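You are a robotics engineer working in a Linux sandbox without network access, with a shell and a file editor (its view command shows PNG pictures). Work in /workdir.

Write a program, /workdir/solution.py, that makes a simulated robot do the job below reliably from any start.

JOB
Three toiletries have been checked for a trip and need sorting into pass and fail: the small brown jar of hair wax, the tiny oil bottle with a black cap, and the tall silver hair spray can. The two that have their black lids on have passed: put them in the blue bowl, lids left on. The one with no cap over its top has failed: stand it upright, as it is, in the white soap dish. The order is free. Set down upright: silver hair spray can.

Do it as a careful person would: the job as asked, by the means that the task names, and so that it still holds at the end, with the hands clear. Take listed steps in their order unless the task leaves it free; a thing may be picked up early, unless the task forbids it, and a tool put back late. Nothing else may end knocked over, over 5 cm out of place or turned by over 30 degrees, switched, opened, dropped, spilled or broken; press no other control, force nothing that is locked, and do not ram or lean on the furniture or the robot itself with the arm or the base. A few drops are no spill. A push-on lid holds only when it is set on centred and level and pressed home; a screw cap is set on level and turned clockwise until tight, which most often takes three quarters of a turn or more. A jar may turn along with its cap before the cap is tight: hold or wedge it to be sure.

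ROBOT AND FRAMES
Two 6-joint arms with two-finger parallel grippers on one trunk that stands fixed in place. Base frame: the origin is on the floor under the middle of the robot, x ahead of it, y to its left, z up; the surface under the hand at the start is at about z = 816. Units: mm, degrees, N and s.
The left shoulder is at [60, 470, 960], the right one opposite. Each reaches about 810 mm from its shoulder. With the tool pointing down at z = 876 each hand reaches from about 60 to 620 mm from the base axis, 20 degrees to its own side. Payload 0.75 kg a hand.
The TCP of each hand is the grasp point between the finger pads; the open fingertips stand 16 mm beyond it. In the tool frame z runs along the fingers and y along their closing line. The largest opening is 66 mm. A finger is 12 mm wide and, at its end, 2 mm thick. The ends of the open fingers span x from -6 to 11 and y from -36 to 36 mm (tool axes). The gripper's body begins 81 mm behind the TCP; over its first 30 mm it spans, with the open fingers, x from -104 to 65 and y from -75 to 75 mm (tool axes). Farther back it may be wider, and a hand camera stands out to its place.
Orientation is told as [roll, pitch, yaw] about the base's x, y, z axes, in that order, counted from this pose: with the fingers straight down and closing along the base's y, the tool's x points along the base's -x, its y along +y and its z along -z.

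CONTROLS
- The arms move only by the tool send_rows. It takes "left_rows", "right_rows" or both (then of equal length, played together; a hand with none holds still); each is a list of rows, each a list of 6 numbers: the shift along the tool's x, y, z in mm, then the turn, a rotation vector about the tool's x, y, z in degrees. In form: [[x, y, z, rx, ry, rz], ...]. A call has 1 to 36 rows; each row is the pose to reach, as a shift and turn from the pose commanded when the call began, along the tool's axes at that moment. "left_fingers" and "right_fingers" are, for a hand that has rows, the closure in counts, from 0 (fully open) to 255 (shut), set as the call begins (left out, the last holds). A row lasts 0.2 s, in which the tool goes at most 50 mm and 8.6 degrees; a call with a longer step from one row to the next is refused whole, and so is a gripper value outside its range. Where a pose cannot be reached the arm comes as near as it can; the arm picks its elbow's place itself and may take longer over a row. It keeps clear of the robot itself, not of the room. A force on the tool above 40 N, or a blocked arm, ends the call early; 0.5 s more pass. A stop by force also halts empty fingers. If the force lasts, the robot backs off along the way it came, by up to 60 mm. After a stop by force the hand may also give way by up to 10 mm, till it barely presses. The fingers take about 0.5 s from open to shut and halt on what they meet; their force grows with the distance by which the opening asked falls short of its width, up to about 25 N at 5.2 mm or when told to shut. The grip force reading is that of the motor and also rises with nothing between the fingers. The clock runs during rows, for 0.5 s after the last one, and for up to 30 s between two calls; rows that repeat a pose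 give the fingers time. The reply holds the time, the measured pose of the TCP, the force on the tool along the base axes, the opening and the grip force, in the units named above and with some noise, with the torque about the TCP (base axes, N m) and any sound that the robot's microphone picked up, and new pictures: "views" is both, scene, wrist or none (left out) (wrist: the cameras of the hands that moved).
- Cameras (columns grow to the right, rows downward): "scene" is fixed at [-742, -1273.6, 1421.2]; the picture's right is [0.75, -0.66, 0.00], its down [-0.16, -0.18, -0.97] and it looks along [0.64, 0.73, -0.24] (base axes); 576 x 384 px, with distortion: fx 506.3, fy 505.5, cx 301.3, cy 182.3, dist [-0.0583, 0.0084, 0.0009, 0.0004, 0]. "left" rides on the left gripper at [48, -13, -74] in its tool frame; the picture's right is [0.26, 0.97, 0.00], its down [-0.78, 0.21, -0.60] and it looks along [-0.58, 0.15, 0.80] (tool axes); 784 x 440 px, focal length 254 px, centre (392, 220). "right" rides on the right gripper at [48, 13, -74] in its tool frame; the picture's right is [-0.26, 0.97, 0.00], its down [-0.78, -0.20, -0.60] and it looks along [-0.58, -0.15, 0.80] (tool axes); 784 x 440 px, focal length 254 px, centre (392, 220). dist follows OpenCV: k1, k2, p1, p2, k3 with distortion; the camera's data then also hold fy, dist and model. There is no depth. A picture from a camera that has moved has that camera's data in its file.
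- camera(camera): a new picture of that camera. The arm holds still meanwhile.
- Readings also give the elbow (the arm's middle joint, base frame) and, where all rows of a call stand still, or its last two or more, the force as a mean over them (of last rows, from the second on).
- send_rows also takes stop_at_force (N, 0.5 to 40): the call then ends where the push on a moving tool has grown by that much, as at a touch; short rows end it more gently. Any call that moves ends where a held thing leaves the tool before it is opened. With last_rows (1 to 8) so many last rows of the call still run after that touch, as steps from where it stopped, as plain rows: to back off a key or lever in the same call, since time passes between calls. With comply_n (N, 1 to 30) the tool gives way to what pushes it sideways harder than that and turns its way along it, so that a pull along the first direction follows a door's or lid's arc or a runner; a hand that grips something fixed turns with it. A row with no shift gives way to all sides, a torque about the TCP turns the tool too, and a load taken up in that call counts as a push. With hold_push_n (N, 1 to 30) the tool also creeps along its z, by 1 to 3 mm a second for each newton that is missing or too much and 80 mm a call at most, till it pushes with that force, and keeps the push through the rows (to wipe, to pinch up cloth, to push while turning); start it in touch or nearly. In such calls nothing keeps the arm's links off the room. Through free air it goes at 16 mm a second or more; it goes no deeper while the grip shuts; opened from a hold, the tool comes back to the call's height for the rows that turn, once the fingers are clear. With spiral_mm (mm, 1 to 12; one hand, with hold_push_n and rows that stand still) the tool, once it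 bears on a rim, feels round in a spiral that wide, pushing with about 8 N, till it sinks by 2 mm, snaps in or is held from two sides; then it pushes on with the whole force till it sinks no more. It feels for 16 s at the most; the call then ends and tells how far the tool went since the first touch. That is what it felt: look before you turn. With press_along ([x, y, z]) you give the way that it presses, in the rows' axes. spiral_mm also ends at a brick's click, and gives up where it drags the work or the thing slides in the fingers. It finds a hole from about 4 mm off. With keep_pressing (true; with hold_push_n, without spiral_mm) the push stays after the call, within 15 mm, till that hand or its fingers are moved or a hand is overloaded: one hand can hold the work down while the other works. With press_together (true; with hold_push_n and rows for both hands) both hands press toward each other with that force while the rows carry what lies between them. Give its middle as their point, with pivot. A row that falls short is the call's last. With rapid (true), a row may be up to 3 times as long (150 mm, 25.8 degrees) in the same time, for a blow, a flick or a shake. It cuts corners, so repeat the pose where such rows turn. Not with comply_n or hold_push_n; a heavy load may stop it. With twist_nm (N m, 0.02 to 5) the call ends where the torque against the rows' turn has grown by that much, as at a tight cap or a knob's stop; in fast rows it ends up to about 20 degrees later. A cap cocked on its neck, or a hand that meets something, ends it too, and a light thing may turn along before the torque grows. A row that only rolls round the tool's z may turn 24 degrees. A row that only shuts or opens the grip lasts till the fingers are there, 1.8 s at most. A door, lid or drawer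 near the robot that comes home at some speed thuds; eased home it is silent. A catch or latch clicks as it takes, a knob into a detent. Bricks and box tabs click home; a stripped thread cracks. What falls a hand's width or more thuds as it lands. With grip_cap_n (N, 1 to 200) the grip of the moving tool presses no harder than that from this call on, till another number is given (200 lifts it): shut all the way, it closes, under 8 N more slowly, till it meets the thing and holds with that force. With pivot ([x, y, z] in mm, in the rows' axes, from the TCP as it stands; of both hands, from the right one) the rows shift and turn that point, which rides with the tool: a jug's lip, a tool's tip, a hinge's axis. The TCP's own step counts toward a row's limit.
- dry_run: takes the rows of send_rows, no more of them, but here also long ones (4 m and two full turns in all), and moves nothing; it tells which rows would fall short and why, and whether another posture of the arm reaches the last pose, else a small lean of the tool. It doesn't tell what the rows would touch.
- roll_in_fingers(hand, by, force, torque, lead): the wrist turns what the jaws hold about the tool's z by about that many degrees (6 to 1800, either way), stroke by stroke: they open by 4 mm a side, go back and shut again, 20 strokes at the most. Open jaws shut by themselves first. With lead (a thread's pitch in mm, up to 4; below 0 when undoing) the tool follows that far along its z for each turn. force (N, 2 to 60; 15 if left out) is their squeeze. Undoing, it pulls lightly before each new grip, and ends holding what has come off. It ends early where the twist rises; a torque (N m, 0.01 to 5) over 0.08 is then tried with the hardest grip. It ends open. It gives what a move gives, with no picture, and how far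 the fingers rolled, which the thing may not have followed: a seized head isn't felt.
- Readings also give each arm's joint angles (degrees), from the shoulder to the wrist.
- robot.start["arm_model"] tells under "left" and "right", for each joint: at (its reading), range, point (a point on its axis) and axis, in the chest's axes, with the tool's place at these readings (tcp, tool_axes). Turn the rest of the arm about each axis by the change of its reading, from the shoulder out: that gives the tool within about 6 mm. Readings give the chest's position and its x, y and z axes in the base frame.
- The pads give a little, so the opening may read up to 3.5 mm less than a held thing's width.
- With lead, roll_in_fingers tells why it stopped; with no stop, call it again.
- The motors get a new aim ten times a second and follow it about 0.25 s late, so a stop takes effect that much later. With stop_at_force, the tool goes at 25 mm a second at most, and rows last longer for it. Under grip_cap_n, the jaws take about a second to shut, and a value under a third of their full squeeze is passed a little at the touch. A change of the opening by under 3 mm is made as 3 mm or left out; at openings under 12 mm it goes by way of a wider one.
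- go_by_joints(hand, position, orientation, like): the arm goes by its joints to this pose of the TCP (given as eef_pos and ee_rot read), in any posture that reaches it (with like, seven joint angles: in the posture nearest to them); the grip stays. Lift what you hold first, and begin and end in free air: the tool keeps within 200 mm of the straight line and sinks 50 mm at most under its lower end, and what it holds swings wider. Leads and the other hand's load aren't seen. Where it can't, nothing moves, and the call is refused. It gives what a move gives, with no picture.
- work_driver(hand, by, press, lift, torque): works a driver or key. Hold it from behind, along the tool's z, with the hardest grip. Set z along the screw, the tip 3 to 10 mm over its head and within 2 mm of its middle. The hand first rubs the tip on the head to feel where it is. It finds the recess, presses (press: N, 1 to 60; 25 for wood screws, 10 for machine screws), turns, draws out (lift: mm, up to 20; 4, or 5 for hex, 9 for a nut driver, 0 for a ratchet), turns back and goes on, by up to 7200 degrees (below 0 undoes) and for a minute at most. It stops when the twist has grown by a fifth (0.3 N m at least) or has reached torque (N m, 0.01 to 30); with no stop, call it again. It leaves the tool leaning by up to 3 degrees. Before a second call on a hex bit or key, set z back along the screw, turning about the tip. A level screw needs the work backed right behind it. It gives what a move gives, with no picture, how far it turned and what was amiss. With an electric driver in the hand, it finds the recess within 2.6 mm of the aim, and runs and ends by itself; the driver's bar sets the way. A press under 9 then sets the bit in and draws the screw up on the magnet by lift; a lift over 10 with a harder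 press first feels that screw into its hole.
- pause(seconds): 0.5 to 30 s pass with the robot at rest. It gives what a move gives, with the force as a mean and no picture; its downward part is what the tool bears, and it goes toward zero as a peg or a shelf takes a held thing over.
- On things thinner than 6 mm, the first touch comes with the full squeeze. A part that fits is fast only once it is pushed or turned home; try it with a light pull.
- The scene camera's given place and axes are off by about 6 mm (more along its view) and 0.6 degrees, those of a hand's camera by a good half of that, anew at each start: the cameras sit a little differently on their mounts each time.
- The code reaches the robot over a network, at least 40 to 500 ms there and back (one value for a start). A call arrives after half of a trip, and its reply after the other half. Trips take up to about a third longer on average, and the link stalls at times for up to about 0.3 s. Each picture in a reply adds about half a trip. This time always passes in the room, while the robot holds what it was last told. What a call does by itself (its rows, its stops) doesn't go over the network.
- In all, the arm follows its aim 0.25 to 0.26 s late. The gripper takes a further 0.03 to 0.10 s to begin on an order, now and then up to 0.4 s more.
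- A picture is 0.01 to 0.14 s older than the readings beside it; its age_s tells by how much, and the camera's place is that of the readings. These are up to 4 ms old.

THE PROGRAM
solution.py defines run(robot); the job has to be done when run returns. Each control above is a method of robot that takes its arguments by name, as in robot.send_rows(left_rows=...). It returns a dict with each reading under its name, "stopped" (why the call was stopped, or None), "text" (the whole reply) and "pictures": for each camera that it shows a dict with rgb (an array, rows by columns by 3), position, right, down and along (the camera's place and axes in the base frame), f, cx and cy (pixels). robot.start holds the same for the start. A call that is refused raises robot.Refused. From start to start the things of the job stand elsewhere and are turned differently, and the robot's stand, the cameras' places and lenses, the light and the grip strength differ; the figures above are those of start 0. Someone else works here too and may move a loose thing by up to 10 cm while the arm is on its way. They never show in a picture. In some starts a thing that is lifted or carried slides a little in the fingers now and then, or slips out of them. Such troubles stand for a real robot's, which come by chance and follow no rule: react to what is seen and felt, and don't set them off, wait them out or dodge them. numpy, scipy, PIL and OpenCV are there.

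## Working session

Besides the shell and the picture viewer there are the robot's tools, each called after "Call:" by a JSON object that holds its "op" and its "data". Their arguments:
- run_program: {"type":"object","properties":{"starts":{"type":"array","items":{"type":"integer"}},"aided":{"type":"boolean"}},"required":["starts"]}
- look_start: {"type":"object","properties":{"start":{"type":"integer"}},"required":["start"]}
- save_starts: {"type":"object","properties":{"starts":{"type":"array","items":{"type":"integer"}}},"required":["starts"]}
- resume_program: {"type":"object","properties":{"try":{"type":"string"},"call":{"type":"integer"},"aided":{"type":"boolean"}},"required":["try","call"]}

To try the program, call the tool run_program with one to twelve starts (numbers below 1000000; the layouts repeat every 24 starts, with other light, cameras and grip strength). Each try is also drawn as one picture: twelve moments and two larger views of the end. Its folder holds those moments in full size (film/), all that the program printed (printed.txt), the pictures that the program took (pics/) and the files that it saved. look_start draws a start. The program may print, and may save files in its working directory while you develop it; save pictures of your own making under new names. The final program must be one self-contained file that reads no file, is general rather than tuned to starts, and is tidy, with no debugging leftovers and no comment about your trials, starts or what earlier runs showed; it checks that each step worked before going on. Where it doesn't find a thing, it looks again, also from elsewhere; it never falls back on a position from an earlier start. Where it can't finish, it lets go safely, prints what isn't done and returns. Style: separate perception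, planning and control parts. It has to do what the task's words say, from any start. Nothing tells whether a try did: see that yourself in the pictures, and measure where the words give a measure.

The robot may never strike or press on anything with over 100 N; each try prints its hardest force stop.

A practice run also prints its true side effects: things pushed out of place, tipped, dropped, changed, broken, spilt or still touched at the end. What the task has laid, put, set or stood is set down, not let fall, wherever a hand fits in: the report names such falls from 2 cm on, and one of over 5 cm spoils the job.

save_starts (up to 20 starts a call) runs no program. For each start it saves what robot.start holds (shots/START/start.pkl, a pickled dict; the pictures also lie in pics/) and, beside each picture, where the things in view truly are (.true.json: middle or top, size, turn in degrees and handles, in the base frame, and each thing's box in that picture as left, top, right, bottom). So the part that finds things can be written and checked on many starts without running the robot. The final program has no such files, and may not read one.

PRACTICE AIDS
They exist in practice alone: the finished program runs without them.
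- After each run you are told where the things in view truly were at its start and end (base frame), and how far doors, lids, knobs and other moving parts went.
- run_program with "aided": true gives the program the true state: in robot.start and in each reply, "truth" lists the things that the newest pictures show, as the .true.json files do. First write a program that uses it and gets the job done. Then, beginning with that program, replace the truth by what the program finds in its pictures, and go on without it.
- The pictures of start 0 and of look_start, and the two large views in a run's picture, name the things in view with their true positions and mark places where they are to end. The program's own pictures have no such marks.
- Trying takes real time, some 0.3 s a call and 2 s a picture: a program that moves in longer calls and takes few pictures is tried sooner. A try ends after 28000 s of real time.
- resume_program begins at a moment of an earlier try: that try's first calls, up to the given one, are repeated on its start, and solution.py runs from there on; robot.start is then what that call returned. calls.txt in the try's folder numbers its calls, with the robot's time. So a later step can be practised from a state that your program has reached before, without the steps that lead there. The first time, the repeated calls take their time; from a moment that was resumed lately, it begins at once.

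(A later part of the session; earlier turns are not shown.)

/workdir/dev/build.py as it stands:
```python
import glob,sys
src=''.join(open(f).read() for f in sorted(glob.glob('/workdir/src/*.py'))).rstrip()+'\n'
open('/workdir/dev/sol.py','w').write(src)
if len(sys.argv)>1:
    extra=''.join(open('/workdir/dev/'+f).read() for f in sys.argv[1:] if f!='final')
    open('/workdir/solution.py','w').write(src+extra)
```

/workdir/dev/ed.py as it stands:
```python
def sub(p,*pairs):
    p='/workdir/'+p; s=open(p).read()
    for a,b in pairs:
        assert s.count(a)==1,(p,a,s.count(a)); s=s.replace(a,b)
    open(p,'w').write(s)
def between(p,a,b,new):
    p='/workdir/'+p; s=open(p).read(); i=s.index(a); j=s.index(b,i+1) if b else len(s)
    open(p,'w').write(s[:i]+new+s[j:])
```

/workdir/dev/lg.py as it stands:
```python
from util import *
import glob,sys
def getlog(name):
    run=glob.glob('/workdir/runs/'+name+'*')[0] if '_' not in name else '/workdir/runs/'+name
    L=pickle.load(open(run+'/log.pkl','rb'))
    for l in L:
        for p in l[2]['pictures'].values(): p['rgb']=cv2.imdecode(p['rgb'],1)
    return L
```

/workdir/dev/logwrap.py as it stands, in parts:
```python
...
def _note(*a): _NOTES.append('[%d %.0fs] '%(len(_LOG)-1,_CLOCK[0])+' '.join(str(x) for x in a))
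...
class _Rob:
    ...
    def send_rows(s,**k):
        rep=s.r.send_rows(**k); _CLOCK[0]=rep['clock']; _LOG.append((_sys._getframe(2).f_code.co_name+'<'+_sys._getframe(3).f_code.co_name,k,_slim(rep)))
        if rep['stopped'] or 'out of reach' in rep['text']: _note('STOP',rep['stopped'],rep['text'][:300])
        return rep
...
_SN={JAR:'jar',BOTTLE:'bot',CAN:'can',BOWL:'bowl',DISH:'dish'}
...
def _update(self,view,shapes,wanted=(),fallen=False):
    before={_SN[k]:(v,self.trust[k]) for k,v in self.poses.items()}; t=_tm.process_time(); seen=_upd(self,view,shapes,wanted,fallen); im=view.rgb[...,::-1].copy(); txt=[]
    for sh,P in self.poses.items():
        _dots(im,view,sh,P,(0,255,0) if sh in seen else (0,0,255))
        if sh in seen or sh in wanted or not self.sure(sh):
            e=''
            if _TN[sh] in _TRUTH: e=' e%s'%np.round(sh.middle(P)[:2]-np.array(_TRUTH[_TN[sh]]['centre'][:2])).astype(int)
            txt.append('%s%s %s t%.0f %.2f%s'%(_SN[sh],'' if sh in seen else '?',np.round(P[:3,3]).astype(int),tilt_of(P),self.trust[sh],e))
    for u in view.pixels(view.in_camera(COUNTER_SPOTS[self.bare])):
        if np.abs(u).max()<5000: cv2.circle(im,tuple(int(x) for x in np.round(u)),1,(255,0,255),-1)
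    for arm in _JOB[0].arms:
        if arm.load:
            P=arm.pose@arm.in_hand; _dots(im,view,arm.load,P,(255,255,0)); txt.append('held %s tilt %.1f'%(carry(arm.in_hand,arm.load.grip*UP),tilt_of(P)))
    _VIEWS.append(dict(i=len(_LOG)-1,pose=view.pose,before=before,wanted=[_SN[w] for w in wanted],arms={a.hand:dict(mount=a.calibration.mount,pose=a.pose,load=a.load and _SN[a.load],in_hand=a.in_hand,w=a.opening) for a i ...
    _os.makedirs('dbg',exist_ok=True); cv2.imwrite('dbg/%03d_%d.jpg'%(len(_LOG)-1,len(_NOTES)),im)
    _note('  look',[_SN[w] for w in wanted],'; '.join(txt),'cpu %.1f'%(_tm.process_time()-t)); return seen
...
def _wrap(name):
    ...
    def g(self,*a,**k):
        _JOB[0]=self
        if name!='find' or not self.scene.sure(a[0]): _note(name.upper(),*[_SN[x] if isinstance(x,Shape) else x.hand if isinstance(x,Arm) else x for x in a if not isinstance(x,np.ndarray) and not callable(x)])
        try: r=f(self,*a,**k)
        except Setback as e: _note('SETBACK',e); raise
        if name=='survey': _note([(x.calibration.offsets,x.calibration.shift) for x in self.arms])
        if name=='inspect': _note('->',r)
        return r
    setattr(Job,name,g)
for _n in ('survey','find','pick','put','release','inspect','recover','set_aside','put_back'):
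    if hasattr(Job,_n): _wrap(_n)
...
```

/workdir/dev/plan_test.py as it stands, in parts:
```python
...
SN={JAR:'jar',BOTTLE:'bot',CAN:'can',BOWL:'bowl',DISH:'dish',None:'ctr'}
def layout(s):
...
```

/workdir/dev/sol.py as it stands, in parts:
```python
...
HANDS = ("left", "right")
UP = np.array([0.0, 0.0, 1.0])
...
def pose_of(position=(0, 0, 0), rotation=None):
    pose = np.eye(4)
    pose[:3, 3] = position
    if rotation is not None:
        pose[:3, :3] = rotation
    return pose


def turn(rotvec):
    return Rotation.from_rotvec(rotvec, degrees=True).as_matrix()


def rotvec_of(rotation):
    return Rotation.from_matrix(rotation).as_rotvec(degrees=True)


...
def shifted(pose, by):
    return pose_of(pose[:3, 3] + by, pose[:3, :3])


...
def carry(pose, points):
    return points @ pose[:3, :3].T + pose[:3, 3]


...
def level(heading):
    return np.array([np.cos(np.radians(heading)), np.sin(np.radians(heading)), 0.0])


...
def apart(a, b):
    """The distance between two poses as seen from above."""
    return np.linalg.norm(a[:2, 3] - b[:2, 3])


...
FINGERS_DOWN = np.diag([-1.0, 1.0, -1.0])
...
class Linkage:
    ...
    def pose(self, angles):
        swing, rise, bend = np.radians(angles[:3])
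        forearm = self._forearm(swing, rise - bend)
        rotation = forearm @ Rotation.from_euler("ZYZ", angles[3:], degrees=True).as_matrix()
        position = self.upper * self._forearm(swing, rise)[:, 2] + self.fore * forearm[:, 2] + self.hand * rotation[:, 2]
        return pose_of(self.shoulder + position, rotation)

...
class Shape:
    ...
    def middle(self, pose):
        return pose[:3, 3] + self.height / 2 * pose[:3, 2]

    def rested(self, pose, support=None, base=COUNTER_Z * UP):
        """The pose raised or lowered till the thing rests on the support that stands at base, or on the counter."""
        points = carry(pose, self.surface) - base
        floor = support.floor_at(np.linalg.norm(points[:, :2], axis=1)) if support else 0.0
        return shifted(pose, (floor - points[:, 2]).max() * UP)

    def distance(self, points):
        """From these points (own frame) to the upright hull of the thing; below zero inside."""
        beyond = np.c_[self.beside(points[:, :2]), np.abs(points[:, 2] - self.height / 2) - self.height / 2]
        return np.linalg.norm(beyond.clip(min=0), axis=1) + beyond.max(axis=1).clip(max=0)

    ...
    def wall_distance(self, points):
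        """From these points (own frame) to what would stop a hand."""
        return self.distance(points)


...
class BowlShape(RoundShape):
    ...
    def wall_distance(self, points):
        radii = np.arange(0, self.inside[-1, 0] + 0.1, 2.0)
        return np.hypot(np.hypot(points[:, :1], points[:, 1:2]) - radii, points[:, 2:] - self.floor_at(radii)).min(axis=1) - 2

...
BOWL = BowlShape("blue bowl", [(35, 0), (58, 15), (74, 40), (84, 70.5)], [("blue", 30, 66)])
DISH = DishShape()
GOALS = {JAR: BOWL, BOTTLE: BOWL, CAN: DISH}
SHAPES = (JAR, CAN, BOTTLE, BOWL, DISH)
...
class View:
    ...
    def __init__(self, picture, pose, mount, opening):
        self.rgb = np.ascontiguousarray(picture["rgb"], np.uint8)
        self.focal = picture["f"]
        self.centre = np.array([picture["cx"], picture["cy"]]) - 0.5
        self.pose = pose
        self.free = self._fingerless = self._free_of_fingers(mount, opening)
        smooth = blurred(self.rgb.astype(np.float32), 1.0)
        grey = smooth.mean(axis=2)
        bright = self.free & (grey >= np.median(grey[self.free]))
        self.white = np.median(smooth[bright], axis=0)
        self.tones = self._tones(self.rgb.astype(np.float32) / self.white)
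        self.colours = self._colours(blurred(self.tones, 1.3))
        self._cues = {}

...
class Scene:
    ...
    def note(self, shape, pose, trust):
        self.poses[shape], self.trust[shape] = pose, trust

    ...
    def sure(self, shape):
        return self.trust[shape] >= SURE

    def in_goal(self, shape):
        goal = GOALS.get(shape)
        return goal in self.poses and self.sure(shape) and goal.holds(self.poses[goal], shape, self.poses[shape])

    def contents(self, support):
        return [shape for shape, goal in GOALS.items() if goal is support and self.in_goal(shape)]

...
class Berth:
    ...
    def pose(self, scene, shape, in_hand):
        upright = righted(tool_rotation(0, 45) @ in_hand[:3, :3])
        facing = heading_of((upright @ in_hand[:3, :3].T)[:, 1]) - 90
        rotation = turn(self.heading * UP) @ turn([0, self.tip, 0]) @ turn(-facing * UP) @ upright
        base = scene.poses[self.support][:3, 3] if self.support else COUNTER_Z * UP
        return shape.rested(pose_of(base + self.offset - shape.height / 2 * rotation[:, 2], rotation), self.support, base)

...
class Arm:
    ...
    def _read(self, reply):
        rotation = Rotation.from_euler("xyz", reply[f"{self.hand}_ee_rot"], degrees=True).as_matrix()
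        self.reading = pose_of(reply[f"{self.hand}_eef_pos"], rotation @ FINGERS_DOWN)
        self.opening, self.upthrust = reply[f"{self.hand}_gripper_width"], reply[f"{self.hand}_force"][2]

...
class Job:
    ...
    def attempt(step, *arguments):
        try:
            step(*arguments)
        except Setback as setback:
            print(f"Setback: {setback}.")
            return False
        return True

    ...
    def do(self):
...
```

Call:
{"op": "run_program", "data": {"starts": [1,2,3,4,5,6], "aided": true}}

```text
start 1: the program ran to its end; ended at 8 s after 6 calls; force stops 0; side effects: none; picture: runs/009_start1/film.png
truly, at the start (base frame, mm): hair wax tin middle [330.0, 27.0, 850.0], turned -90.0 degrees; small plastic bowl middle [394.0, -204.0, 852.0], turned -147.0 degrees; oil dropper bottle middle [290.0, 107.0, 856.0], turned -90.0 degrees; hair spray can middle [422.0, 221.0, 910.0], turned 60.0 degrees; soap dish top [334.0, 346.0, 826.0], turned 44.0 degrees; spray button middle [422.0, 221.0, 1013.0], slid to -0.0 (shut 0.0, open 3.0); wax tin lid middle [330.0, 27.0, 880.0], turned -90.0 degrees; lid middle [290.0, 107.0, 890.0], turned -90.0 degrees; pumice stone middle [440.0, 37.0, 833.0], turned -90.0 degrees; soap dish middle [334.0, 346.0, 828.0], turned 44.0 degrees
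truly, at the end (base frame, mm): hair wax tin middle [330.0, 27.0, 850.0], turned -90.0 degrees; small plastic bowl middle [394.0, -204.0, 852.0], turned -147.0 degrees; oil dropper bottle middle [290.0, 107.0, 856.0], turned -90.0 degrees; hair spray can middle [422.0, 221.0, 910.0], turned 60.0 degrees; soap dish top [334.0, 346.0, 826.0], turned 44.0 degrees; spray button middle [422.0, 221.0, 1013.0], slid to -0.0 (shut 0.0, open 3.0); wax tin lid middle [330.0, 27.0, 880.0], turned -90.0 degrees; lid middle [290.0, 107.0, 890.0], turned -90.0 degrees; pumice stone middle [440.0, 37.0, 833.0], turned -90.0 degrees; soap dish middle [334.0, 346.0, 828.0], turned 44.0 degrees
truly, parts that move: spray button slides from 0 (shut) to 3 (open) mm: -0 at the start, -0 to -0 on the way, -0 at the end
CRASH AttributeError("'Scene' object has no attribute 'bare'")

start 2: the program ran to its end; ended at 10 s after 6 calls; force stops 0; side effects: none; picture: runs/009_start2/film.png
truly, at the start (base frame, mm): hair wax tin middle [330.0, 79.0, 850.0], turned -90.0 degrees; small plastic bowl middle [371.0, -170.0, 852.0], turned 31.0 degrees; oil dropper bottle middle [290.0, 159.0, 856.0], turned -90.0 degrees; hair spray can middle [416.0, 199.0, 910.0], turned 27.0 degrees; soap dish top [375.0, 355.0, 826.0], turned 32.0 degrees; spray button middle [416.0, 199.0, 1013.0], slid to -0.0 (shut 0.0, open 3.0); lid middle [290.0, 159.0, 890.0], turned -90.0 degrees; toothbrush middle [530.0, -500.0, 824.0], turned -95.0 degrees; wax tin lid middle [330.0, 79.0, 880.0], turned -90.0 degrees; toothbrush middle [600.0, -490.0, 824.0], turned -86.0 degrees; soap dish middle [375.0, 355.0, 828.0], turned 32.0 degrees; pumice stone middle [440.0, 89.0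, 833.0], turned -90.0 degrees; tumbler middle [730.0, -420.0, 862.0], turned -90.0 degrees; bar of soap middle [650.0, -710.0, 831.0], turned -102.0 degrees; top toiletry drawer middle [443.0, -643.0, 657.0], slid to 0.0 (shut 0.0, open 400.0); toothbrush pot middle [770.0, -550.0, 866.0], turned -90.0 degrees
truly, at the end (base frame, mm): hair wax tin middle [330.0, 79.0, 850.0], turned -90.0 degrees; small plastic bowl middle [371.0, -170.0, 852.0], turned 31.0 degrees; oil dropper bottle middle [290.0, 159.0, 856.0], turned -90.0 degrees; hair spray can middle [416.0, 199.0, 910.0], turned 27.0 degrees; soap dish top [375.0, 355.0, 826.0], turned 32.0 degrees; spray button middle [416.0, 199.0, 1013.0], slid to -0.0 (shut 0.0, open 3.0); lid middle [290.0, 159.0, 890.0], turned -90.0 degrees; toothbrush middle [530.0, -500.0, 824.0], turned -95.0 degrees; wax tin lid middle [330.0, 79.0, 880.0], turned -90.0 degrees; toothbrush middle [600.0, -490.0, 824.0], turned -86.0 degrees; soap dish middle [375.0, 355.0, 828.0], turned 32.0 degrees; pumice stone middle [440.0, 89.0, 833.0], turned -90.0 degrees; tumbler middle [730.0, -420.0, 862.0], turned -90.0 degrees; comb middle [540.0, -750.0, 818.0], turned -83.0 degrees
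truly, parts that move: spray button slides from 0 (shut) to 3 (open) mm: -0 at the start, -0 to -0 on the way, -0 at the end; top toiletry drawer slides from 0 (shut) to 400 (open) mm: 0 at the start, 0 to 0 on the way, 0 at the end
CRASH AttributeError("'Scene' object has no attribute 'bare'")

start 3: the program ran to its end; ended at 9 s after 6 calls; force stops 0; side effects: none; picture: runs/009_start3/film.png
truly, at the start (base frame, mm): hair wax tin middle [330.0, 81.0, 850.0], turned -90.0 degrees; small plastic bowl middle [323.0, -80.0, 852.0], turned -73.0 degrees; oil dropper bottle middle [290.0, 161.0, 856.0], turned -90.0 degrees; hair spray can middle [275.0, 314.0, 910.0], turned -120.0 degrees; soap dish top [420.0, 351.0, 826.0], turned -2.0 degrees; spray button middle [275.0, 314.0, 1013.0], slid to -0.0 (shut 0.0, open 3.0); toothbrush middle [530.0, -500.0, 824.0], turned -95.0 degrees; soap dish middle [420.0, 351.0, 828.0], turned -2.0 degrees; toothbrush middle [600.0, -490.0, 824.0], turned -86.0 degrees; lid middle [290.0, 161.0, 890.0], turned -90.0 degrees; wax tin lid middle [330.0, 81.0, 880.0], turned -90.0 degrees; comb middle [540.0, -750.0, 818.0], turned -83.0 degrees; tumbler middle [730.0, -420.0, 862.0], turned -90.0 degrees; sponge middle [580.0, 520.0, 832.0]; bar of soap middle [650.0, -710.0, 831.0], turned -102.0 degrees; pumice stone middle [440.0, 91.0, 833.0], turned -90.0 degrees
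truly, at the end (base frame, mm): hair wax tin middle [330.0, 81.0, 850.0], turned -90.0 degrees; small plastic bowl middle [323.0, -80.0, 852.0], turned -73.0 degrees; oil dropper bottle middle [290.0, 161.0, 856.0], turned -90.0 degrees; hair spray can middle [275.0, 314.0, 910.0], turned -120.0 degrees; soap dish top [420.0, 351.0, 826.0], turned -2.0 degrees; spray button middle [275.0, 314.0, 1013.0], slid to -0.0 (shut 0.0, open 3.0); lid middle [290.0, 161.0, 890.0], turned -90.0 degrees; toothbrush middle [530.0, -500.0, 824.0], turned -95.0 degrees; wax tin lid middle [330.0, 81.0, 880.0], turned -90.0 degrees; toothbrush middle [600.0, -490.0, 824.0], turned -86.0 degrees; soap dish middle [420.0, 351.0, 828.0], turned -2.0 degrees; pumice stone middle [440.0, 91.0, 833.0], turned -90.0 degrees; tumbler middle [730.0, -420.0, 862.0], turned -90.0 degrees; comb middle [540.0, -750.0, 818.0], turned -83.0 degrees
truly, parts that move: spray button slides from 0 (shut) to 3 (open) mm: -0 at the start, -0 to -0 on the way, -0 at the end; top toiletry drawer slides from 0 (shut) to 400 (open) mm: 0 at the start, 0 to 0 on the way, 0 at the end
CRASH AttributeError("'Scene' object has no attribute 'bare'")

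start 4: the program ran to its end; ended at 10 s after 6 calls; force stops 0; side effects: none; picture: runs/009_start4/film.png
truly, at the start (base frame, mm): hair wax tin middle [380.0, -39.0, 850.0], turned -90.0 degrees; small plastic bowl middle [448.0, -236.0, 852.0], turned -92.0 degrees; oil dropper bottle middle [340.0, 41.0, 856.0], turned -90.0 degrees; hair spray can middle [306.0, 111.0, 910.0], turned -87.0 degrees; soap dish top [378.0, 298.0, 826.0], turned -119.0 degrees; spray button middle [306.0, 111.0, 1013.0], slid to -0.0 (shut 0.0, open 3.0); wax tin lid middle [380.0, -39.0, 880.0], turned -90.0 degrees; lid middle [340.0, 41.0, 890.0], turned -90.0 degrees; soap dish middle [378.0, 298.0, 828.0], turned -119.0 degrees; pumice stone middle [490.0, -29.0, 833.0], turned -90.0 degrees; sponge middle [630.0, 420.0, 832.0]
truly, at the end (base frame, mm): hair wax tin middle [380.0, -39.0, 850.0], turned -90.0 degrees; small plastic bowl middle [448.0, -236.0, 852.0], turned -92.0 degrees; oil dropper bottle middle [340.0, 41.0, 856.0], turned -90.0 degrees; hair spray can middle [306.0, 111.0, 910.0], turned -87.0 degrees; soap dish top [378.0, 298.0, 826.0], turned -119.0 degrees; spray button middle [306.0, 111.0, 1013.0], slid to -0.0 (shut 0.0, open 3.0); wax tin lid middle [380.0, -39.0, 880.0], turned -90.0 degrees; lid middle [340.0, 41.0, 890.0], turned -90.0 degrees; pumice stone middle [490.0, -29.0, 833.0], turned -90.0 degrees; soap dish middle [378.0, 298.0, 828.0], turned -119.0 degrees
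truly, parts that move: spray button slides from 0 (shut) to 3 (open) mm: -0 at the start, -0 to -0 on the way, -0 at the end
CRASH AttributeError("'Scene' object has no attribute 'bare'")

start 5: the program ran to its end; ended at 8 s after 6 calls; force stops 0; side effects: none; picture: runs/009_start5/film.png
truly, at the start (base frame, mm): hair wax tin middle [380.0, 7.0, 850.0], turned -90.0 degrees; small plastic bowl middle [418.0, -196.0, 852.0], turned -113.0 degrees; oil dropper bottle middle [340.0, 87.0, 856.0], turned -90.0 degrees; hair spray can middle [414.0, 130.0, 910.0], turned 22.0 degrees; soap dish top [428.0, 268.0, 826.0], turned -147.0 degrees; spray button middle [414.0, 130.0, 1013.0], slid to -0.0 (shut 0.0, open 3.0); wax tin lid middle [380.0, 7.0, 880.0], turned -90.0 degrees; lid middle [340.0, 87.0, 890.0], turned -90.0 degrees; pumice stone middle [490.0, 17.0, 833.0], turned -90.0 degrees; soap dish middle [428.0, 268.0, 828.0], turned -147.0 degrees
truly, at the end (base frame, mm): hair wax tin middle [380.0, 7.0, 850.0], turned -90.0 degrees; small plastic bowl middle [418.0, -196.0, 852.0], turned -113.0 degrees; oil dropper bottle middle [340.0, 87.0, 856.0], turned -90.0 degrees; hair spray can middle [414.0, 130.0, 910.0], turned 22.0 degrees; soap dish top [428.0, 268.0, 826.0], turned -147.0 degrees; spray button middle [414.0, 130.0, 1013.0], slid to -0.0 (shut 0.0, open 3.0); wax tin lid middle [380.0, 7.0, 880.0], turned -90.0 degrees; lid middle [340.0, 87.0, 890.0], turned -90.0 degrees; pumice stone middle [490.0, 17.0, 833.0], turned -90.0 degrees; soap dish middle [428.0, 268.0, 828.0], turned -147.0 degrees
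truly, parts that move: spray button slides from 0 (shut) to 3 (open) mm: -0 at the start, -0 to -0 on the way, -0 at the end
CRASH AttributeError("'Scene' object has no attribute 'bare'")

start 6: the program ran to its end; ended at 8 s after 6 calls; force stops 0; side effects: none; picture: runs/009_start6/film.png
truly, at the start (base frame, mm): hair wax tin middle [330.0, 42.0, 850.0], turned -90.0 degrees; small plastic bowl middle [310.0, -148.0, 852.0], turned 79.0 degrees; oil dropper bottle middle [290.0, 122.0, 856.0], turned -90.0 degrees; hair spray can middle [472.0, 232.0, 910.0], turned -82.0 degrees; soap dish top [455.0, 365.0, 826.0], turned 86.0 degrees; spray button middle [472.0, 232.0, 1013.0], slid to -0.0 (shut 0.0, open 3.0); wax tin lid middle [330.0, 42.0, 880.0], turned -90.0 degrees; lid middle [290.0, 122.0, 890.0], turned -90.0 degrees; pumice stone middle [440.0, 52.0, 833.0], turned -90.0 degrees; soap dish middle [455.0, 365.0, 828.0], turned 86.0 degrees; sponge middle [580.0, 520.0, 832.0]
truly, at the end (base frame, mm): hair wax tin middle [330.0, 42.0, 850.0], turned -90.0 degrees; small plastic bowl middle [310.0, -148.0, 852.0], turned 79.0 degrees; oil dropper bottle middle [290.0, 122.0, 856.0], turned -90.0 degrees; hair spray can middle [472.0, 232.0, 910.0], turned -82.0 degrees; soap dish top [455.0, 365.0, 826.0], turned 86.0 degrees; spray button middle [472.0, 232.0, 1013.0], slid to -0.0 (shut 0.0, open 3.0); wax tin lid middle [330.0, 42.0, 880.0], turned -90.0 degrees; lid middle [290.0, 122.0, 890.0], turned -90.0 degrees; pumice stone middle [440.0, 52.0, 833.0], turned -90.0 degrees; soap dish middle [455.0, 365.0, 828.0], turned 86.0 degrees
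truly, parts that move: spray button slides from 0 (shut) to 3 (open) mm: -0 at the start, -0 to -0 on the way, -0 at the end
CRASH AttributeError("'Scene' object has no attribute 'bare'")
```

```bash
cd /workdir && python3 - <<'EOF'
import sys; sys.path.insert(0,'dev')
from ed import *
sub('dev/logwrap.py',("COUNTER_SPOTS[self.bare]","COUNTER_CELLS[self._rough>.65]"),
 ("for _n in ('survey','find','pick','put','release','inspect','recover','set_aside','put_back'):","for _n in ('survey','find','pick','approach','put','release','inspect','recover','set_aside','let_go'):"),
 ("x.hand if isinstance(x,Arm) else x for x","x.hand if isinstance(x,Arm) else 'h%.0f L%.0f z%.0f'%(x.heading,x.lean,x.height) if isinstance(x,Grasp) else (x.support and _SN[x.support],x.near,x.lying) if isinstance(x,Target) else x for x"),
 ("        if name=='inspect': _note('->',r)\n",""),
 ("_note('STOP',rep['stopped'],rep['text'][:300])","_note('STOP',rep['stopped'] or rep['text'][:200].replace('\\n',' '))"),
 ("if sh in seen or sh in wanted or not self.sure(sh):","if sh in wanted or (sh in shapes and (not self.sure(sh) or _SN[sh] not in before or apart(before[_SN[sh]][0],P)>18)):"))
EOF
python3 dev/build.py logwrap.py; python3 -m pyflakes dev/sol.py 2>&1 | head
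cat > dev/mock.py <<'EOF'
"""Kinematic stand-in for logic tests: no pictures, truth plus noise, random troubles."""
from plan_test import *
import sol,traceback,io,contextlib
class World:
    class Refused(Exception): pass
    def __init__(s,k,p):
        s.rng=np.random.default_rng(k); s.p=p; s.job=j=layout(k%24); s.P=dict(j.scene.poses); s.n=0; s.ev=[]
        s.cmd={a.hand:a.reading for a in j.arms}; s.w={h:66. for h in HANDS}; s.held={}
        for a in j.arms: a.robot=s; a.sent=a.reading; a._dead_band=lambda q:(np.zeros(6),np.full(6,1e-3))
    def rest(s,sh,P):
        for g in (BOWL,DISH):
            if apart(pose_of(sh.middle(P)),s.P[g])<g.radius-25: return sh.rested(P,g,s.P[g][:3,3])
        return sh.rested(P)
    def send_rows(s,views=None,**k):
        h='left' if 'left_rows' in k else 'right'; rows=np.array(k[h+'_rows']); s.n+=1; stop=None; F=0
        d=np.diff(np.vstack([np.zeros(6),rows])[:,:3],axis=0); R=turn(np.vstack([np.zeros(3),rows[:,3:]]))
        assert np.linalg.norm(d,axis=1).max()<50 and max(np.linalg.norm(rotvec_of(a.T@b)) for a,b in zip(R,R[1:]))<8.6,'step'
        T=s.cmd[h]=s.cmd[h]@pose_of(rows[-1,:3],turn(rows[-1,3:]))
        if h+'_fingers' in k:
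            s.w[h]=66*(1-k[h+'_fingers']/255); s.held.pop(h,None)
            for sh in GOALS:
                if s.w[h]==0 and sh.distance(carry(np.linalg.inv(s.P[sh]),T[None,:3,3]))[0]<-5: s.w[h]=sh.width; s.held[h]=[sh,np.linalg.inv(T)@s.P[sh]]
        if h in s.held:
            sh,ih=s.held[h]; P=T@ih; up=s.rest(sh,P)[2,3]-P[2,3]
            if up>0: T=shifted(T,up*UP); F=3*up
            s.P[sh]=T@ih
            if up<-5 and len(rows)>3 and s.rng.random()<s.p:
                if s.rng.random()<.5: s.held[h][1]=ih@pose_of(-s.rng.uniform(5,28)*UP); s.ev.append('slide')
                else:
                    del s.held[h]; s.w[h]=0; stop='left the tool'; s.ev.append('drop'+SN[sh]); s.cmd[h]=T
                    for _ in range(99):
                        Q=s.rest(sh,pose_of(P[:3,3]+np.r_[s.rng.normal(0,30,2),0],turn(s.rng.uniform(0,360)*UP)@turn([0,90,0]))); S=carry(Q,sh.surface)
                        if min(o.wall_distance(carry(np.linalg.inv(s.P[o]),S)).min() for o in SHAPES if o is not sh)>0: break
                    s.P[sh]=Q
        e=Rotation.from_matrix(T[:3,:3]@FINGERS_DOWN).as_euler('xyz',degrees=True)
        return {h+'_eef_pos':T[:3,3],h+'_ee_rot':e,h+'_gripper_width':s.w[h],h+'_force':[0,0,F],'stopped':stop}
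    def look(s,arm,*wanted,fallen=False):
        sc=s.job.scene
        if s.rng.random()<s.p/6:
            sh=SHAPES[s.rng.integers(5)]; Q=shifted(s.P[sh],s.rng.uniform(30,100)*level(s.rng.uniform(0,360)))
            if sh is not arm.load and not sc.in_goal(sh) and not sc.contents(sh) and 280<Q[0,3]<450 and all(apart(Q,s.P[o])>o.radius+sh.radius+10 for o in SHAPES if o is not sh): s.P[sh]=Q; s.ev.append('move'+SN[sh])
        if arm.load: arm.in_hand=s.held[arm.hand][1]; sc.note(arm.load,arm.pose@arm.in_hand,0)
        for sh in SHAPES:
            if sh is not arm.load: sc.note(sh,shifted(s.P[sh],s.rng.normal(0,.7,3)),.9)
        return True
for k in range(int(sys.argv[1]),int(sys.argv[2])):
    W=World(k,float(sys.argv[3])); j=W.job; j.look=W.look; j.survey=lambda:None; out=io.StringIO(); t=time.time()
    try:
        with contextlib.redirect_stdout(out): j.do()
    except Exception: traceback.print_exc(limit=-3)
    print(k,len(j.done),W.n,'%.0fs'%(time.time()-t),W.ev,out.getvalue().replace('Setback: ','').replace('the ','').replace('\n',' ')[:200],flush=True)
EOF
cd dev; (timeout 250 python3 mock.py 0 8 0.1 > /tmp/a.txt 2>&1 &  timeout 250 python3 mock.py 8 16 0.1 > /tmp/b.txt 2>&1; wait); cat /tmp/a.txt /tmp/b.txt | cut -c1-260 | head -40
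```

```text
python3.13: No module named pyflakes
0 3 80 8s ['slide'] 
1 3 138 20s ['dropjar', 'slide'] hair wax jar slipped out of fingers. 
2 3 121 20s ['dropbot'] oil bottle slipped out of fingers. 
3 2 238 148s ['dropjar', 'dropbot', 'dropbot', 'slide'] hair wax jar slipped out of fingers. oil bottle slipped out of fingers. oil bottle slipped out of fingers. 
4 3 84 8s [] 
5 3 80 9s [] 
6 3 82 11s [] 
7 3 83 7s ['slide'] 
8 3 103 10s ['slide', 'slide'] hair wax jar has slid in fingers. 
9 3 143 33s ['dropbot'] oil bottle slipped out of fingers. 
10 3 82 9s [] 
11 3 85 10s [] 
12 3 84 9s [] 
13 3 83 10s ['slide'] 
14 3 82 8s [] 
15 3 84 7s [] 
```

Call:
{"op": "run_program", "data": {"starts": [1,3,5,6], "aided": true}}

```text
start 1: the program ran to its end; ended at 260 s after 147 calls; force stops 0; side effects: none; picture: runs/010_start1/film.png
truly, at the start (base frame, mm): hair wax tin middle [330.0, 27.0, 850.0], turned -90.0 degrees; small plastic bowl middle [394.0, -204.0, 852.0], turned -147.0 degrees; oil dropper bottle middle [290.0, 107.0, 856.0], turned -90.0 degrees; hair spray can middle [422.0, 221.0, 910.0], turned 60.0 degrees; soap dish top [334.0, 346.0, 826.0], turned 44.0 degrees; spray button middle [422.0, 221.0, 1013.0], slid to -0.0 (shut 0.0, open 3.0); wax tin lid middle [330.0, 27.0, 880.0], turned -90.0 degrees; lid middle [290.0, 107.0, 890.0], turned -90.0 degrees; pumice stone middle [440.0, 37.0, 833.0], turned -90.0 degrees; soap dish middle [334.0, 346.0, 828.0], turned 44.0 degrees
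truly, at the end (base frame, mm): hair wax tin middle [401.0, -194.0, 857.0], turned -109.0 degrees; small plastic bowl middle [391.0, -205.0, 852.0], turned -144.0 degrees; oil dropper bottle middle [370.0, -221.0, 864.0], turned -120.0 degrees; hair spray can middle [335.0, 346.0, 919.0], turned 75.0 degrees; soap dish top [334.0, 346.0, 826.0], turned 44.0 degrees; spray button middle [335.0, 346.0, 1022.0], slid to -0.0 (shut 0.0, open 3.0); lid middle [370.0, -221.0, 898.0], turned -120.0 degrees; soap dish middle [334.0, 346.0, 828.0], turned 44.0 degrees; wax tin lid middle [401.0, -194.0, 887.0], turned -109.0 degrees; toothbrush middle [530.0, -550.0, 824.0], turned -95.0 degrees; sponge middle [580.0, 470.0, 832.0]; nail brush middle [580.0, 580.0, 833.0], turned -5.0 degrees; toothbrush middle [600.0, -540.0, 824.0], turned -86.0 degrees
truly, parts that move: spray button slides from 0 (shut) to 3 (open) mm: -0 at the start, -0 to -0 on the way, -0 at the end; soap pump slides from 0 (shut) to 15 (open) mm: -0 at the start, -0 to -0 on the way, -0 at the end; drain stopper slides from 0 (shut) to 11 (open) mm: -0 at the start, -0 to -0 on the way, -0 at the end; right cupboard door turns from 0 (shut) to 95 (open) degrees: 0 at the start, 0 to 0 on the way, 0 at the end; left cupboard door turns from 0 (shut) to 95 (open) degrees: 0 at the start, 0 to 0 on the way, 0 at the end
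Done: the hair wax jar in the blue bowl.
Done: the oil bottle in the blue bowl.
Done: the hair spray can in the soap dish.

start 3: the program ran to its end; ended at 620 s after 289 calls; force stops 4, the hardest at 44 N; side effects: none; picture: runs/010_start3/film.png
truly, at the start (base frame, mm): hair wax tin middle [330.0, 81.0, 850.0], turned -90.0 degrees; small plastic bowl middle [323.0, -80.0, 852.0], turned -73.0 degrees; oil dropper bottle middle [290.0, 161.0, 856.0], turned -90.0 degrees; hair spray can middle [275.0, 314.0, 910.0], turned -120.0 degrees; soap dish top [420.0, 351.0, 826.0], turned -2.0 degrees; spray button middle [275.0, 314.0, 1013.0], slid to -0.0 (shut 0.0, open 3.0); toothbrush middle [530.0, -500.0, 824.0], turned -95.0 degrees; soap dish middle [420.0, 351.0, 828.0], turned -2.0 degrees; toothbrush middle [600.0, -490.0, 824.0], turned -86.0 degrees; lid middle [290.0, 161.0, 890.0], turned -90.0 degrees; wax tin lid middle [330.0, 81.0, 880.0], turned -90.0 degrees; comb middle [540.0, -750.0, 818.0], turned -83.0 degrees; tumbler middle [730.0, -420.0, 862.0], turned -90.0 degrees; sponge middle [580.0, 520.0, 832.0]; bar of soap middle [650.0, -710.0, 831.0], turned -102.0 degrees; pumice stone middle [440.0, 91.0, 833.0], turned -90.0 degrees
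truly, at the end (base frame, mm): hair wax tin middle [337.0, -83.0, 857.0], turned -52.0 degrees; small plastic bowl middle [338.0, -90.0, 852.0], turned -45.0 degrees; oil dropper bottle middle [326.0, 37.0, 831.0], turned -62.0 degrees; hair spray can middle [419.0, 351.0, 919.0], turned -101.0 degrees; soap dish top [420.0, 351.0, 826.0], turned -2.0 degrees; spray button middle [419.0, 351.0, 1022.0], slid to -0.0 (shut 0.0, open 3.0); soap dish middle [420.0, 351.0, 828.0], turned -2.0 degrees; toothbrush middle [530.0, -500.0, 824.0], turned -95.0 degrees; wax tin lid middle [337.0, -83.0, 887.0], turned -52.0 degrees; sponge middle [580.0, 520.0, 832.0]
truly, parts that move: spray button slides from 0 (shut) to 3 (open) mm: -0 at the start, -0 to -0 on the way, -0 at the end; top toiletry drawer slides from 0 (shut) to 400 (open) mm: 0 at the start, 0 to 0 on the way, 0 at the end; soap pump slides from 0 (shut) to 15 (open) mm: -0 at the start, -0 to -0 on the way, -0 at the end; right cupboard door turns from 0 (shut) to 95 (open) degrees: 0 at the start, 0 to 0 on the way, 0 at the end; left cupboard door turns from 0 (shut) to 95 (open) degrees: 0 at the start, 0 to 0 on the way, 0 at the end; drain stopper slides from 0 (shut) to 11 (open) mm: -0 at the start, -0 to -0 on the way, -0 at the end
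Setback: the left arm stopped: stopped in row 18 (left hand): the force on the tool passed its limit at 40 N (the readings are from after the stop); the commanded pose is now the measured one.
Setback: the right arm stopped: stopped in row 6 (right hand): the force on the tool passed its limit at 40 N (the readings are from after the stop) (hand on the other arm); the commanded pose is now the measured one.
Setback: there is no way to set the oil bottle down.
Setback: the oil bottle did not come to rest.
Setback: the left arm stopped: stopped in row 4 (left hand): the force on the tool passed its limit at 44 N (the readings are from after the stop); the commanded pose is now the measured one.
Setback: the left arm stopped: stopped in row 15 (left hand): the arm was blocked (hand on the other arm); the commanded pose is now the measured one.
Setback: the right arm stopped: stopped in row 24 (right hand): the force on the tool passed its limit at 40 N (the readings are from after the stop); the commanded pose is now the measured one.
Setback: the oil bottle is not where it was.
Done: the hair wax jar in the blue bowl.
NOT DONE: the oil bottle in the blue bowl.
Done: the hair spray can in the soap dish.

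start 5: the program ran to its end; ended at 230 s after 121 calls; force stops 0; side effects: none; picture: runs/010_start5/film.png
truly, at the start (base frame, mm): hair wax tin middle [380.0, 7.0, 850.0], turned -90.0 degrees; small plastic bowl middle [418.0, -196.0, 852.0], turned -113.0 degrees; oil dropper bottle middle [340.0, 87.0, 856.0], turned -90.0 degrees; hair spray can middle [414.0, 130.0, 910.0], turned 22.0 degrees; soap dish top [428.0, 268.0, 826.0], turned -147.0 degrees; spray button middle [414.0, 130.0, 1013.0], slid to -0.0 (shut 0.0, open 3.0); wax tin lid middle [380.0, 7.0, 880.0], turned -90.0 degrees; lid middle [340.0, 87.0, 890.0], turned -90.0 degrees; pumice stone middle [490.0, 17.0, 833.0], turned -90.0 degrees; soap dish middle [428.0, 268.0, 828.0], turned -147.0 degrees
truly, at the end (base frame, mm): hair wax tin middle [431.0, -186.0, 857.0], turned -77.0 degrees; small plastic bowl middle [419.0, -194.0, 852.0], turned -115.0 degrees; oil dropper bottle middle [397.0, -210.0, 864.0], turned -126.0 degrees; hair spray can middle [427.0, 267.0, 919.0], turned 37.0 degrees; soap dish top [428.0, 268.0, 826.0], turned -147.0 degrees; spray button middle [427.0, 267.0, 1022.0], slid to -0.0 (shut 0.0, open 3.0); lid middle [395.0, -207.0, 898.0], turned -126.0 degrees; soap dish middle [428.0, 268.0, 828.0], turned -147.0 degrees; wax tin lid middle [431.0, -186.0, 887.0], turned -77.0 degrees; toothbrush middle [580.0, -550.0, 824.0], turned -95.0 degrees
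truly, parts that move: spray button slides from 0 (shut) to 3 (open) mm: -0 at the start, -0 to -0 on the way, -0 at the end; right cupboard door turns from 0 (shut) to 95 (open) degrees: 0 at the start, 0 to 0 on the way, 0 at the end; left cupboard door turns from 0 (shut) to 95 (open) degrees: 0 at the start, 0 to 0 on the way, 0 at the end
Done: the hair wax jar in the blue bowl.
Done: the oil bottle in the blue bowl.
Done: the hair spray can in the soap dish.

start 6: the program ran to its end; ended at 298 s after 157 calls; force stops 0; side effects: none; picture: runs/010_start6/film.png
truly, at the start (base frame, mm): hair wax tin middle [330.0, 42.0, 850.0], turned -90.0 degrees; small plastic bowl middle [310.0, -148.0, 852.0], turned 79.0 degrees; oil dropper bottle middle [290.0, 122.0, 856.0], turned -90.0 degrees; hair spray can middle [472.0, 232.0, 910.0], turned -82.0 degrees; soap dish top [455.0, 365.0, 826.0], turned 86.0 degrees; spray button middle [472.0, 232.0, 1013.0], slid to -0.0 (shut 0.0, open 3.0); wax tin lid middle [330.0, 42.0, 880.0], turned -90.0 degrees; lid middle [290.0, 122.0, 890.0], turned -90.0 degrees; pumice stone middle [440.0, 52.0, 833.0], turned -90.0 degrees; soap dish middle [455.0, 365.0, 828.0], turned 86.0 degrees; sponge middle [580.0, 520.0, 832.0]
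truly, at the end (base frame, mm): hair wax tin middle [318.0, -141.0, 857.0], turned -123.0 degrees; small plastic bowl middle [311.0, -154.0, 852.0], turned 78.0 degrees; oil dropper bottle middle [298.0, -178.0, 864.0], turned -126.0 degrees; hair spray can middle [455.0, 366.0, 919.0], turned -68.0 degrees; soap dish top [455.0, 365.0, 826.0], turned 86.0 degrees; spray button middle [455.0, 366.0, 1022.0], slid to -0.0 (shut 0.0, open 3.0); lid middle [299.0, -178.0, 898.0], turned -126.0 degrees; soap dish middle [455.0, 365.0, 828.0], turned 86.0 degrees; wax tin lid middle [318.0, -141.0, 887.0], turned -123.0 degrees; toothbrush middle [530.0, -500.0, 824.0], turned -95.0 degrees; sponge middle [580.0, 520.0, 832.0]; toothbrush middle [600.0, -490.0, 824.0], turned -86.0 degrees
truly, parts that move: spray button slides from 0 (shut) to 3 (open) mm: -0 at the start, -0 to -0 on the way, -0 at the end; soap pump slides from 0 (shut) to 15 (open) mm: -0 at the start, -0 to -0 on the way, -0 at the end; drain stopper slides from 0 (shut) to 11 (open) mm: -0 at the start, -0 to -0 on the way, -0 at the end; right cupboard door turns from 0 (shut) to 95 (open) degrees: 0 at the start, 0 to 0 on the way, 0 at the end; left cupboard door turns from 0 (shut) to 95 (open) degrees: 0 at the start, 0 to 0 on the way, 0 at the end
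Setback: the hair wax jar has slid in the fingers.
Done: the hair wax jar in the blue bowl.
Done: the oil bottle in the blue bowl.
Done: the hair spray can in the soap dish.
```

```bash
cd /workdir && cat > dev/n.sh <<'EOF'
#!/bin/bash
# notes of run $1 between calls $2 and $3; with a 4th argument also the moves
awk -v a=$2 -v b=$3 '{n=substr($1,2)+0} n>=a && n<=b' /workdir/runs/$1/notes.txt | { [ -n "$4" ] && cat || grep -v "    mv"; } | sed 's/np.float64//g; s/array//g; s/  */ /g; s/ cpu [0-9.]*//; s/(the readings.*//' | cut -c1-190
EOF
chmod +x dev/n.sh; dev/n.sh 010_start3 40 135; cd dev; python3 slides.py 010 | cut -c1-150
```

```text
[41 80s] INSPECT can
[43 83s] look ['can', 'dish'] dish [427 350 826] t0 0.81 e[7 0]; can [426 351 838] t0 0.74 e[6 0]
[43 83s] PICK left jar h-99 L18 z38
[45 90s] look ['jar'] jar [339 79 821] t0 0.90 e[ 9 -2]
[47 94s] look ['jar'] jar [340 76 824] t0 0.90 e[10 -5]
[49 97s] look ['jar'] jar [339 77 825] t0 0.90 e[ 9 -4]
[53 104s] look [] held [ 3.3 -0.1 -1.3] tilt 0.8
[53 104s] APPROACH left ('bowl', None, False)
[53 104s] berth 21 (([ 6.2, -12.6, 0. ]), -64, 0)
[55 110s] look ['bowl'] bowl? [331 -79 816] t0 0.82 e[8 1]; held [ 3.3 -0.2 -1.3] tilt 0.7
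[55 110s] PUT left ('bowl', None, False)
[55 110s] berth 23 (([ 6.2, -12.6, 0. ]), -64, 0)
[57 115s] look ['bowl'] bowl [333 -81 824] t0 0.82 e[10 -1]; held [ 3.2 -0.2 -1.3] tilt 0.3
[65 125s] look ['bowl'] bowl? [333 -81 824] t0 0.82 e[10 -1]; held [ 3.5 -0.2 -1.4] tilt 0.2
[76 137s] look ['bowl'] bowl? [333 -81 824] t0 0.82 e[9 0]; held [ 3.4 -0.2 -1.4] tilt 0.4
[76 137s] RELEASE left
[78 143s] INSPECT jar
[81 154s] look ['jar', 'bowl'] jar [339 -90 821] t1 0.91 e[9 2]; bowl [332 -80 817] t0 0.83 e[8 1]
[81 154s] PICK left bot h-53 L6 z37
[85 174s] look ['bot'] bot [301 160 820] t0 0.79 e[11 -1]
[87 178s] look ['bot'] bot [301 158 820] t0 0.79 e[12 -3]
[89 180s] look ['bot'] bot [302 158 824] t0 0.79 e[12 -3]
[93 187s] look [] held [ 2.4 0.1 -0.9] tilt 1.7
[93 187s] APPROACH left ('bowl', None, False)
[93 187s] berth 16 (([-16. , 32.3, 0. ]), -64, 0)
[95 194s] look ['bowl', 'jar'] jar [ 330 -116 819] t2 0.91 e[ 0 -21]; bowl [329 -91 822] t0 0.83 e[ 5 -10]; held [ 2.8 0.1 -1.3] tilt 0.9
[95 194s] PUT left ('bowl', None, False)
[95 194s] berth 69 (([-19.6, 22.8, 0. ]), -65, 0)
[97 199s] look ['bowl'] bowl [333 -83 824] t0 0.83 e[ 9 -2]; held [ 2.1 0.1 -0.8] tilt 0.4
[103 206s] look ['bowl'] bowl [337 -86 825] t0 0.83 e[12 -3]; held [ 2.1 0.1 -0.8] tilt 0.1
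[110 214s] look ['bowl'] bowl? [337 -86 825] t0 0.76 e[8 2]; held [ 5.7 -0. -0.9] tilt 13.4
[110 214s] berth 126 (([-5.5, 27.4, 0. ]), 87, 0)
[113 228s] look ['bowl'] bowl [340 -89 824] t0 0.76 e[10 -1]; held [ 6. 0.6 -1.9] tilt 1.0
[117 233s] look ['bowl'] bowl? [340 -89 824] t0 0.76 e[10 0]; held [ 6.1 0.4 -2. ] tilt 0.8
[117 233s] berth 139 (([-28.4, 18.7, 0. ]), -215, 0)
[119 246s] STOP stopped in row 18 (left hand): the force on the tool passed its limit at 40 N 
[119 246s] SETBACK the left arm stopped: stopped in row 18 (left hand): the force on the tool passed its limit at 40 N 
[119 246s] RECOVER
[119 246s] SET_ASIDE left
[120 247s] look [] held [ 6.4 0.4 -2.7] tilt 9.5
[120 247s] PUT left (None, ([316.6, -58.7, 932.7]), np.False_)
[120 247s] berth 9 (([320., 60., 0.]), -58, 0)
[122 255s] look [] held [ 6.4 0.4 -2.7] tilt 1.1
[124 257s] look [] held [ 6.4 0.5 -2.7] tilt 0.2
[127 260s] look [] held [ 6.3 0.5 -2.5] tilt 0.3
[127 260s] RELEASE left
[131 271s] PICK right bot h64 L12 z37
[132 275s] STOP clock: 274.9 left_eef_pos: [297.7, 93.4, 1121.7] left_ee_rot: [2.2, 8.9, -58.4] left_force: [14.5, -24.5, 13.7] left_moment: [-0.41, -0.15, -0.05] left_gripper_width: 66.0 le
[133 279s] STOP clock: 278.8 left_eef_pos: [297.9, 95.3, 1121.7] left_ee_rot: [2.3, 9.2, -57.9] left_force: [11.2, -15.0, 6.2] left_moment: [-0.02, 0.01, 0.07] left_gripper_width: 66.0 left_
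[135 281s] look ['bot'] bot [323 68 809] t0 0.73 e[12 5]
010_start1
    l:can@20 24s F32.8 [21 +1s [ 4  1 10] w45.6] [23 +7s [ 0 -2  3] w45.2] [25 +11s [0 3 0] w45.2]
    r:tin@50 36s F32.4 [53 +7s [-3 -2  1] w51.1]
    r:tle@88 65s F32.9 
010_start3
    l:can@21 26s F19.6 [24 +6s [ 4 -1  0] w45.5] [26 +10s [-1  4  5] w45.3]
    l:tin@51 37s F20.1 [54 +7s [ 1 -6 -2] w51.3]
    l:tle@91 77s F19.6 [111 +39s [16  8  0] w30.6] [112 +42s [ 0  4 -1] w30.6] [118 +56s [-11 -14   0] w30.6] [119 +61s [-7 13  1] w30.6] [121 +69s [ 
    l:tle@154 25s F19.9 
    r:tle@192 108s F20.0 [239 +91s [ 1 -1  5] w30.4]
010_start5
    l:can@20 19s F31.9 
    r:tin@45 37s F32.2 [48 +7s [3 0 5] w51.0] [50 +12s [0 3 1] w51.0]
    r:tle@85 36s F32.3 [88 +8s [ 4  0 17] w30.0]
010_start6
    l:can@20 30s F22.5 
    r:tin@53 27s F23.0 [56 +8s [ 6  9 26] w52.9] [59 +15s [-5  2  2] w52.9]
    r:tin@79 37s F23.1 [82 +7s [8 5 5] w51.2] [84 +12s [-5 -1  1] w51.2]
    r:tle@117 43s F23.0 [120 +9s [10  5  7] w30.2] [122 +15s [-4  0 -1] w30.2]
```

```bash
cd /workdir; ls; wc -l src/*.py; ls dev; ls runs | tail -20
```

```text
dev
pics
runs
shots
solution.py
src
start0
tools_truth.py
view
   98 src/10_geometry.py
   48 src/15_linkage.py
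  202 src/20_shapes.py
  336 src/30_perception.py
  246 src/35_scene.py
  264 src/40_planning.py
  144 src/50_control.py
  249 src/60_job.py
 1587 total
a1.py
a10.py
a11.py
a2.py
a3.py
a4.py
a5.py
a6.py
a7.py
a8.py
a9.py
build.py
cam.py
clut.py
ed.py
exp1.py
exp2.py
exp3.py
exp_base.py
jumps.py
lg.py
logwrap.py
mock.py
mont.py
n.sh
plan_fall.py
plan_test.py
replay.py
show.py
slides.py
sol.py
src_v1
tr.py
util.py
views.pkl
007_start2
007_start3
007_start4
007_start5
007_start6
007_start7
007_start8
008_start1
008_start3
008_start5
009_start1
009_start2
009_start3
009_start4
009_start5
009_start6
010_start1
010_start3
010_start5
010_start6
```

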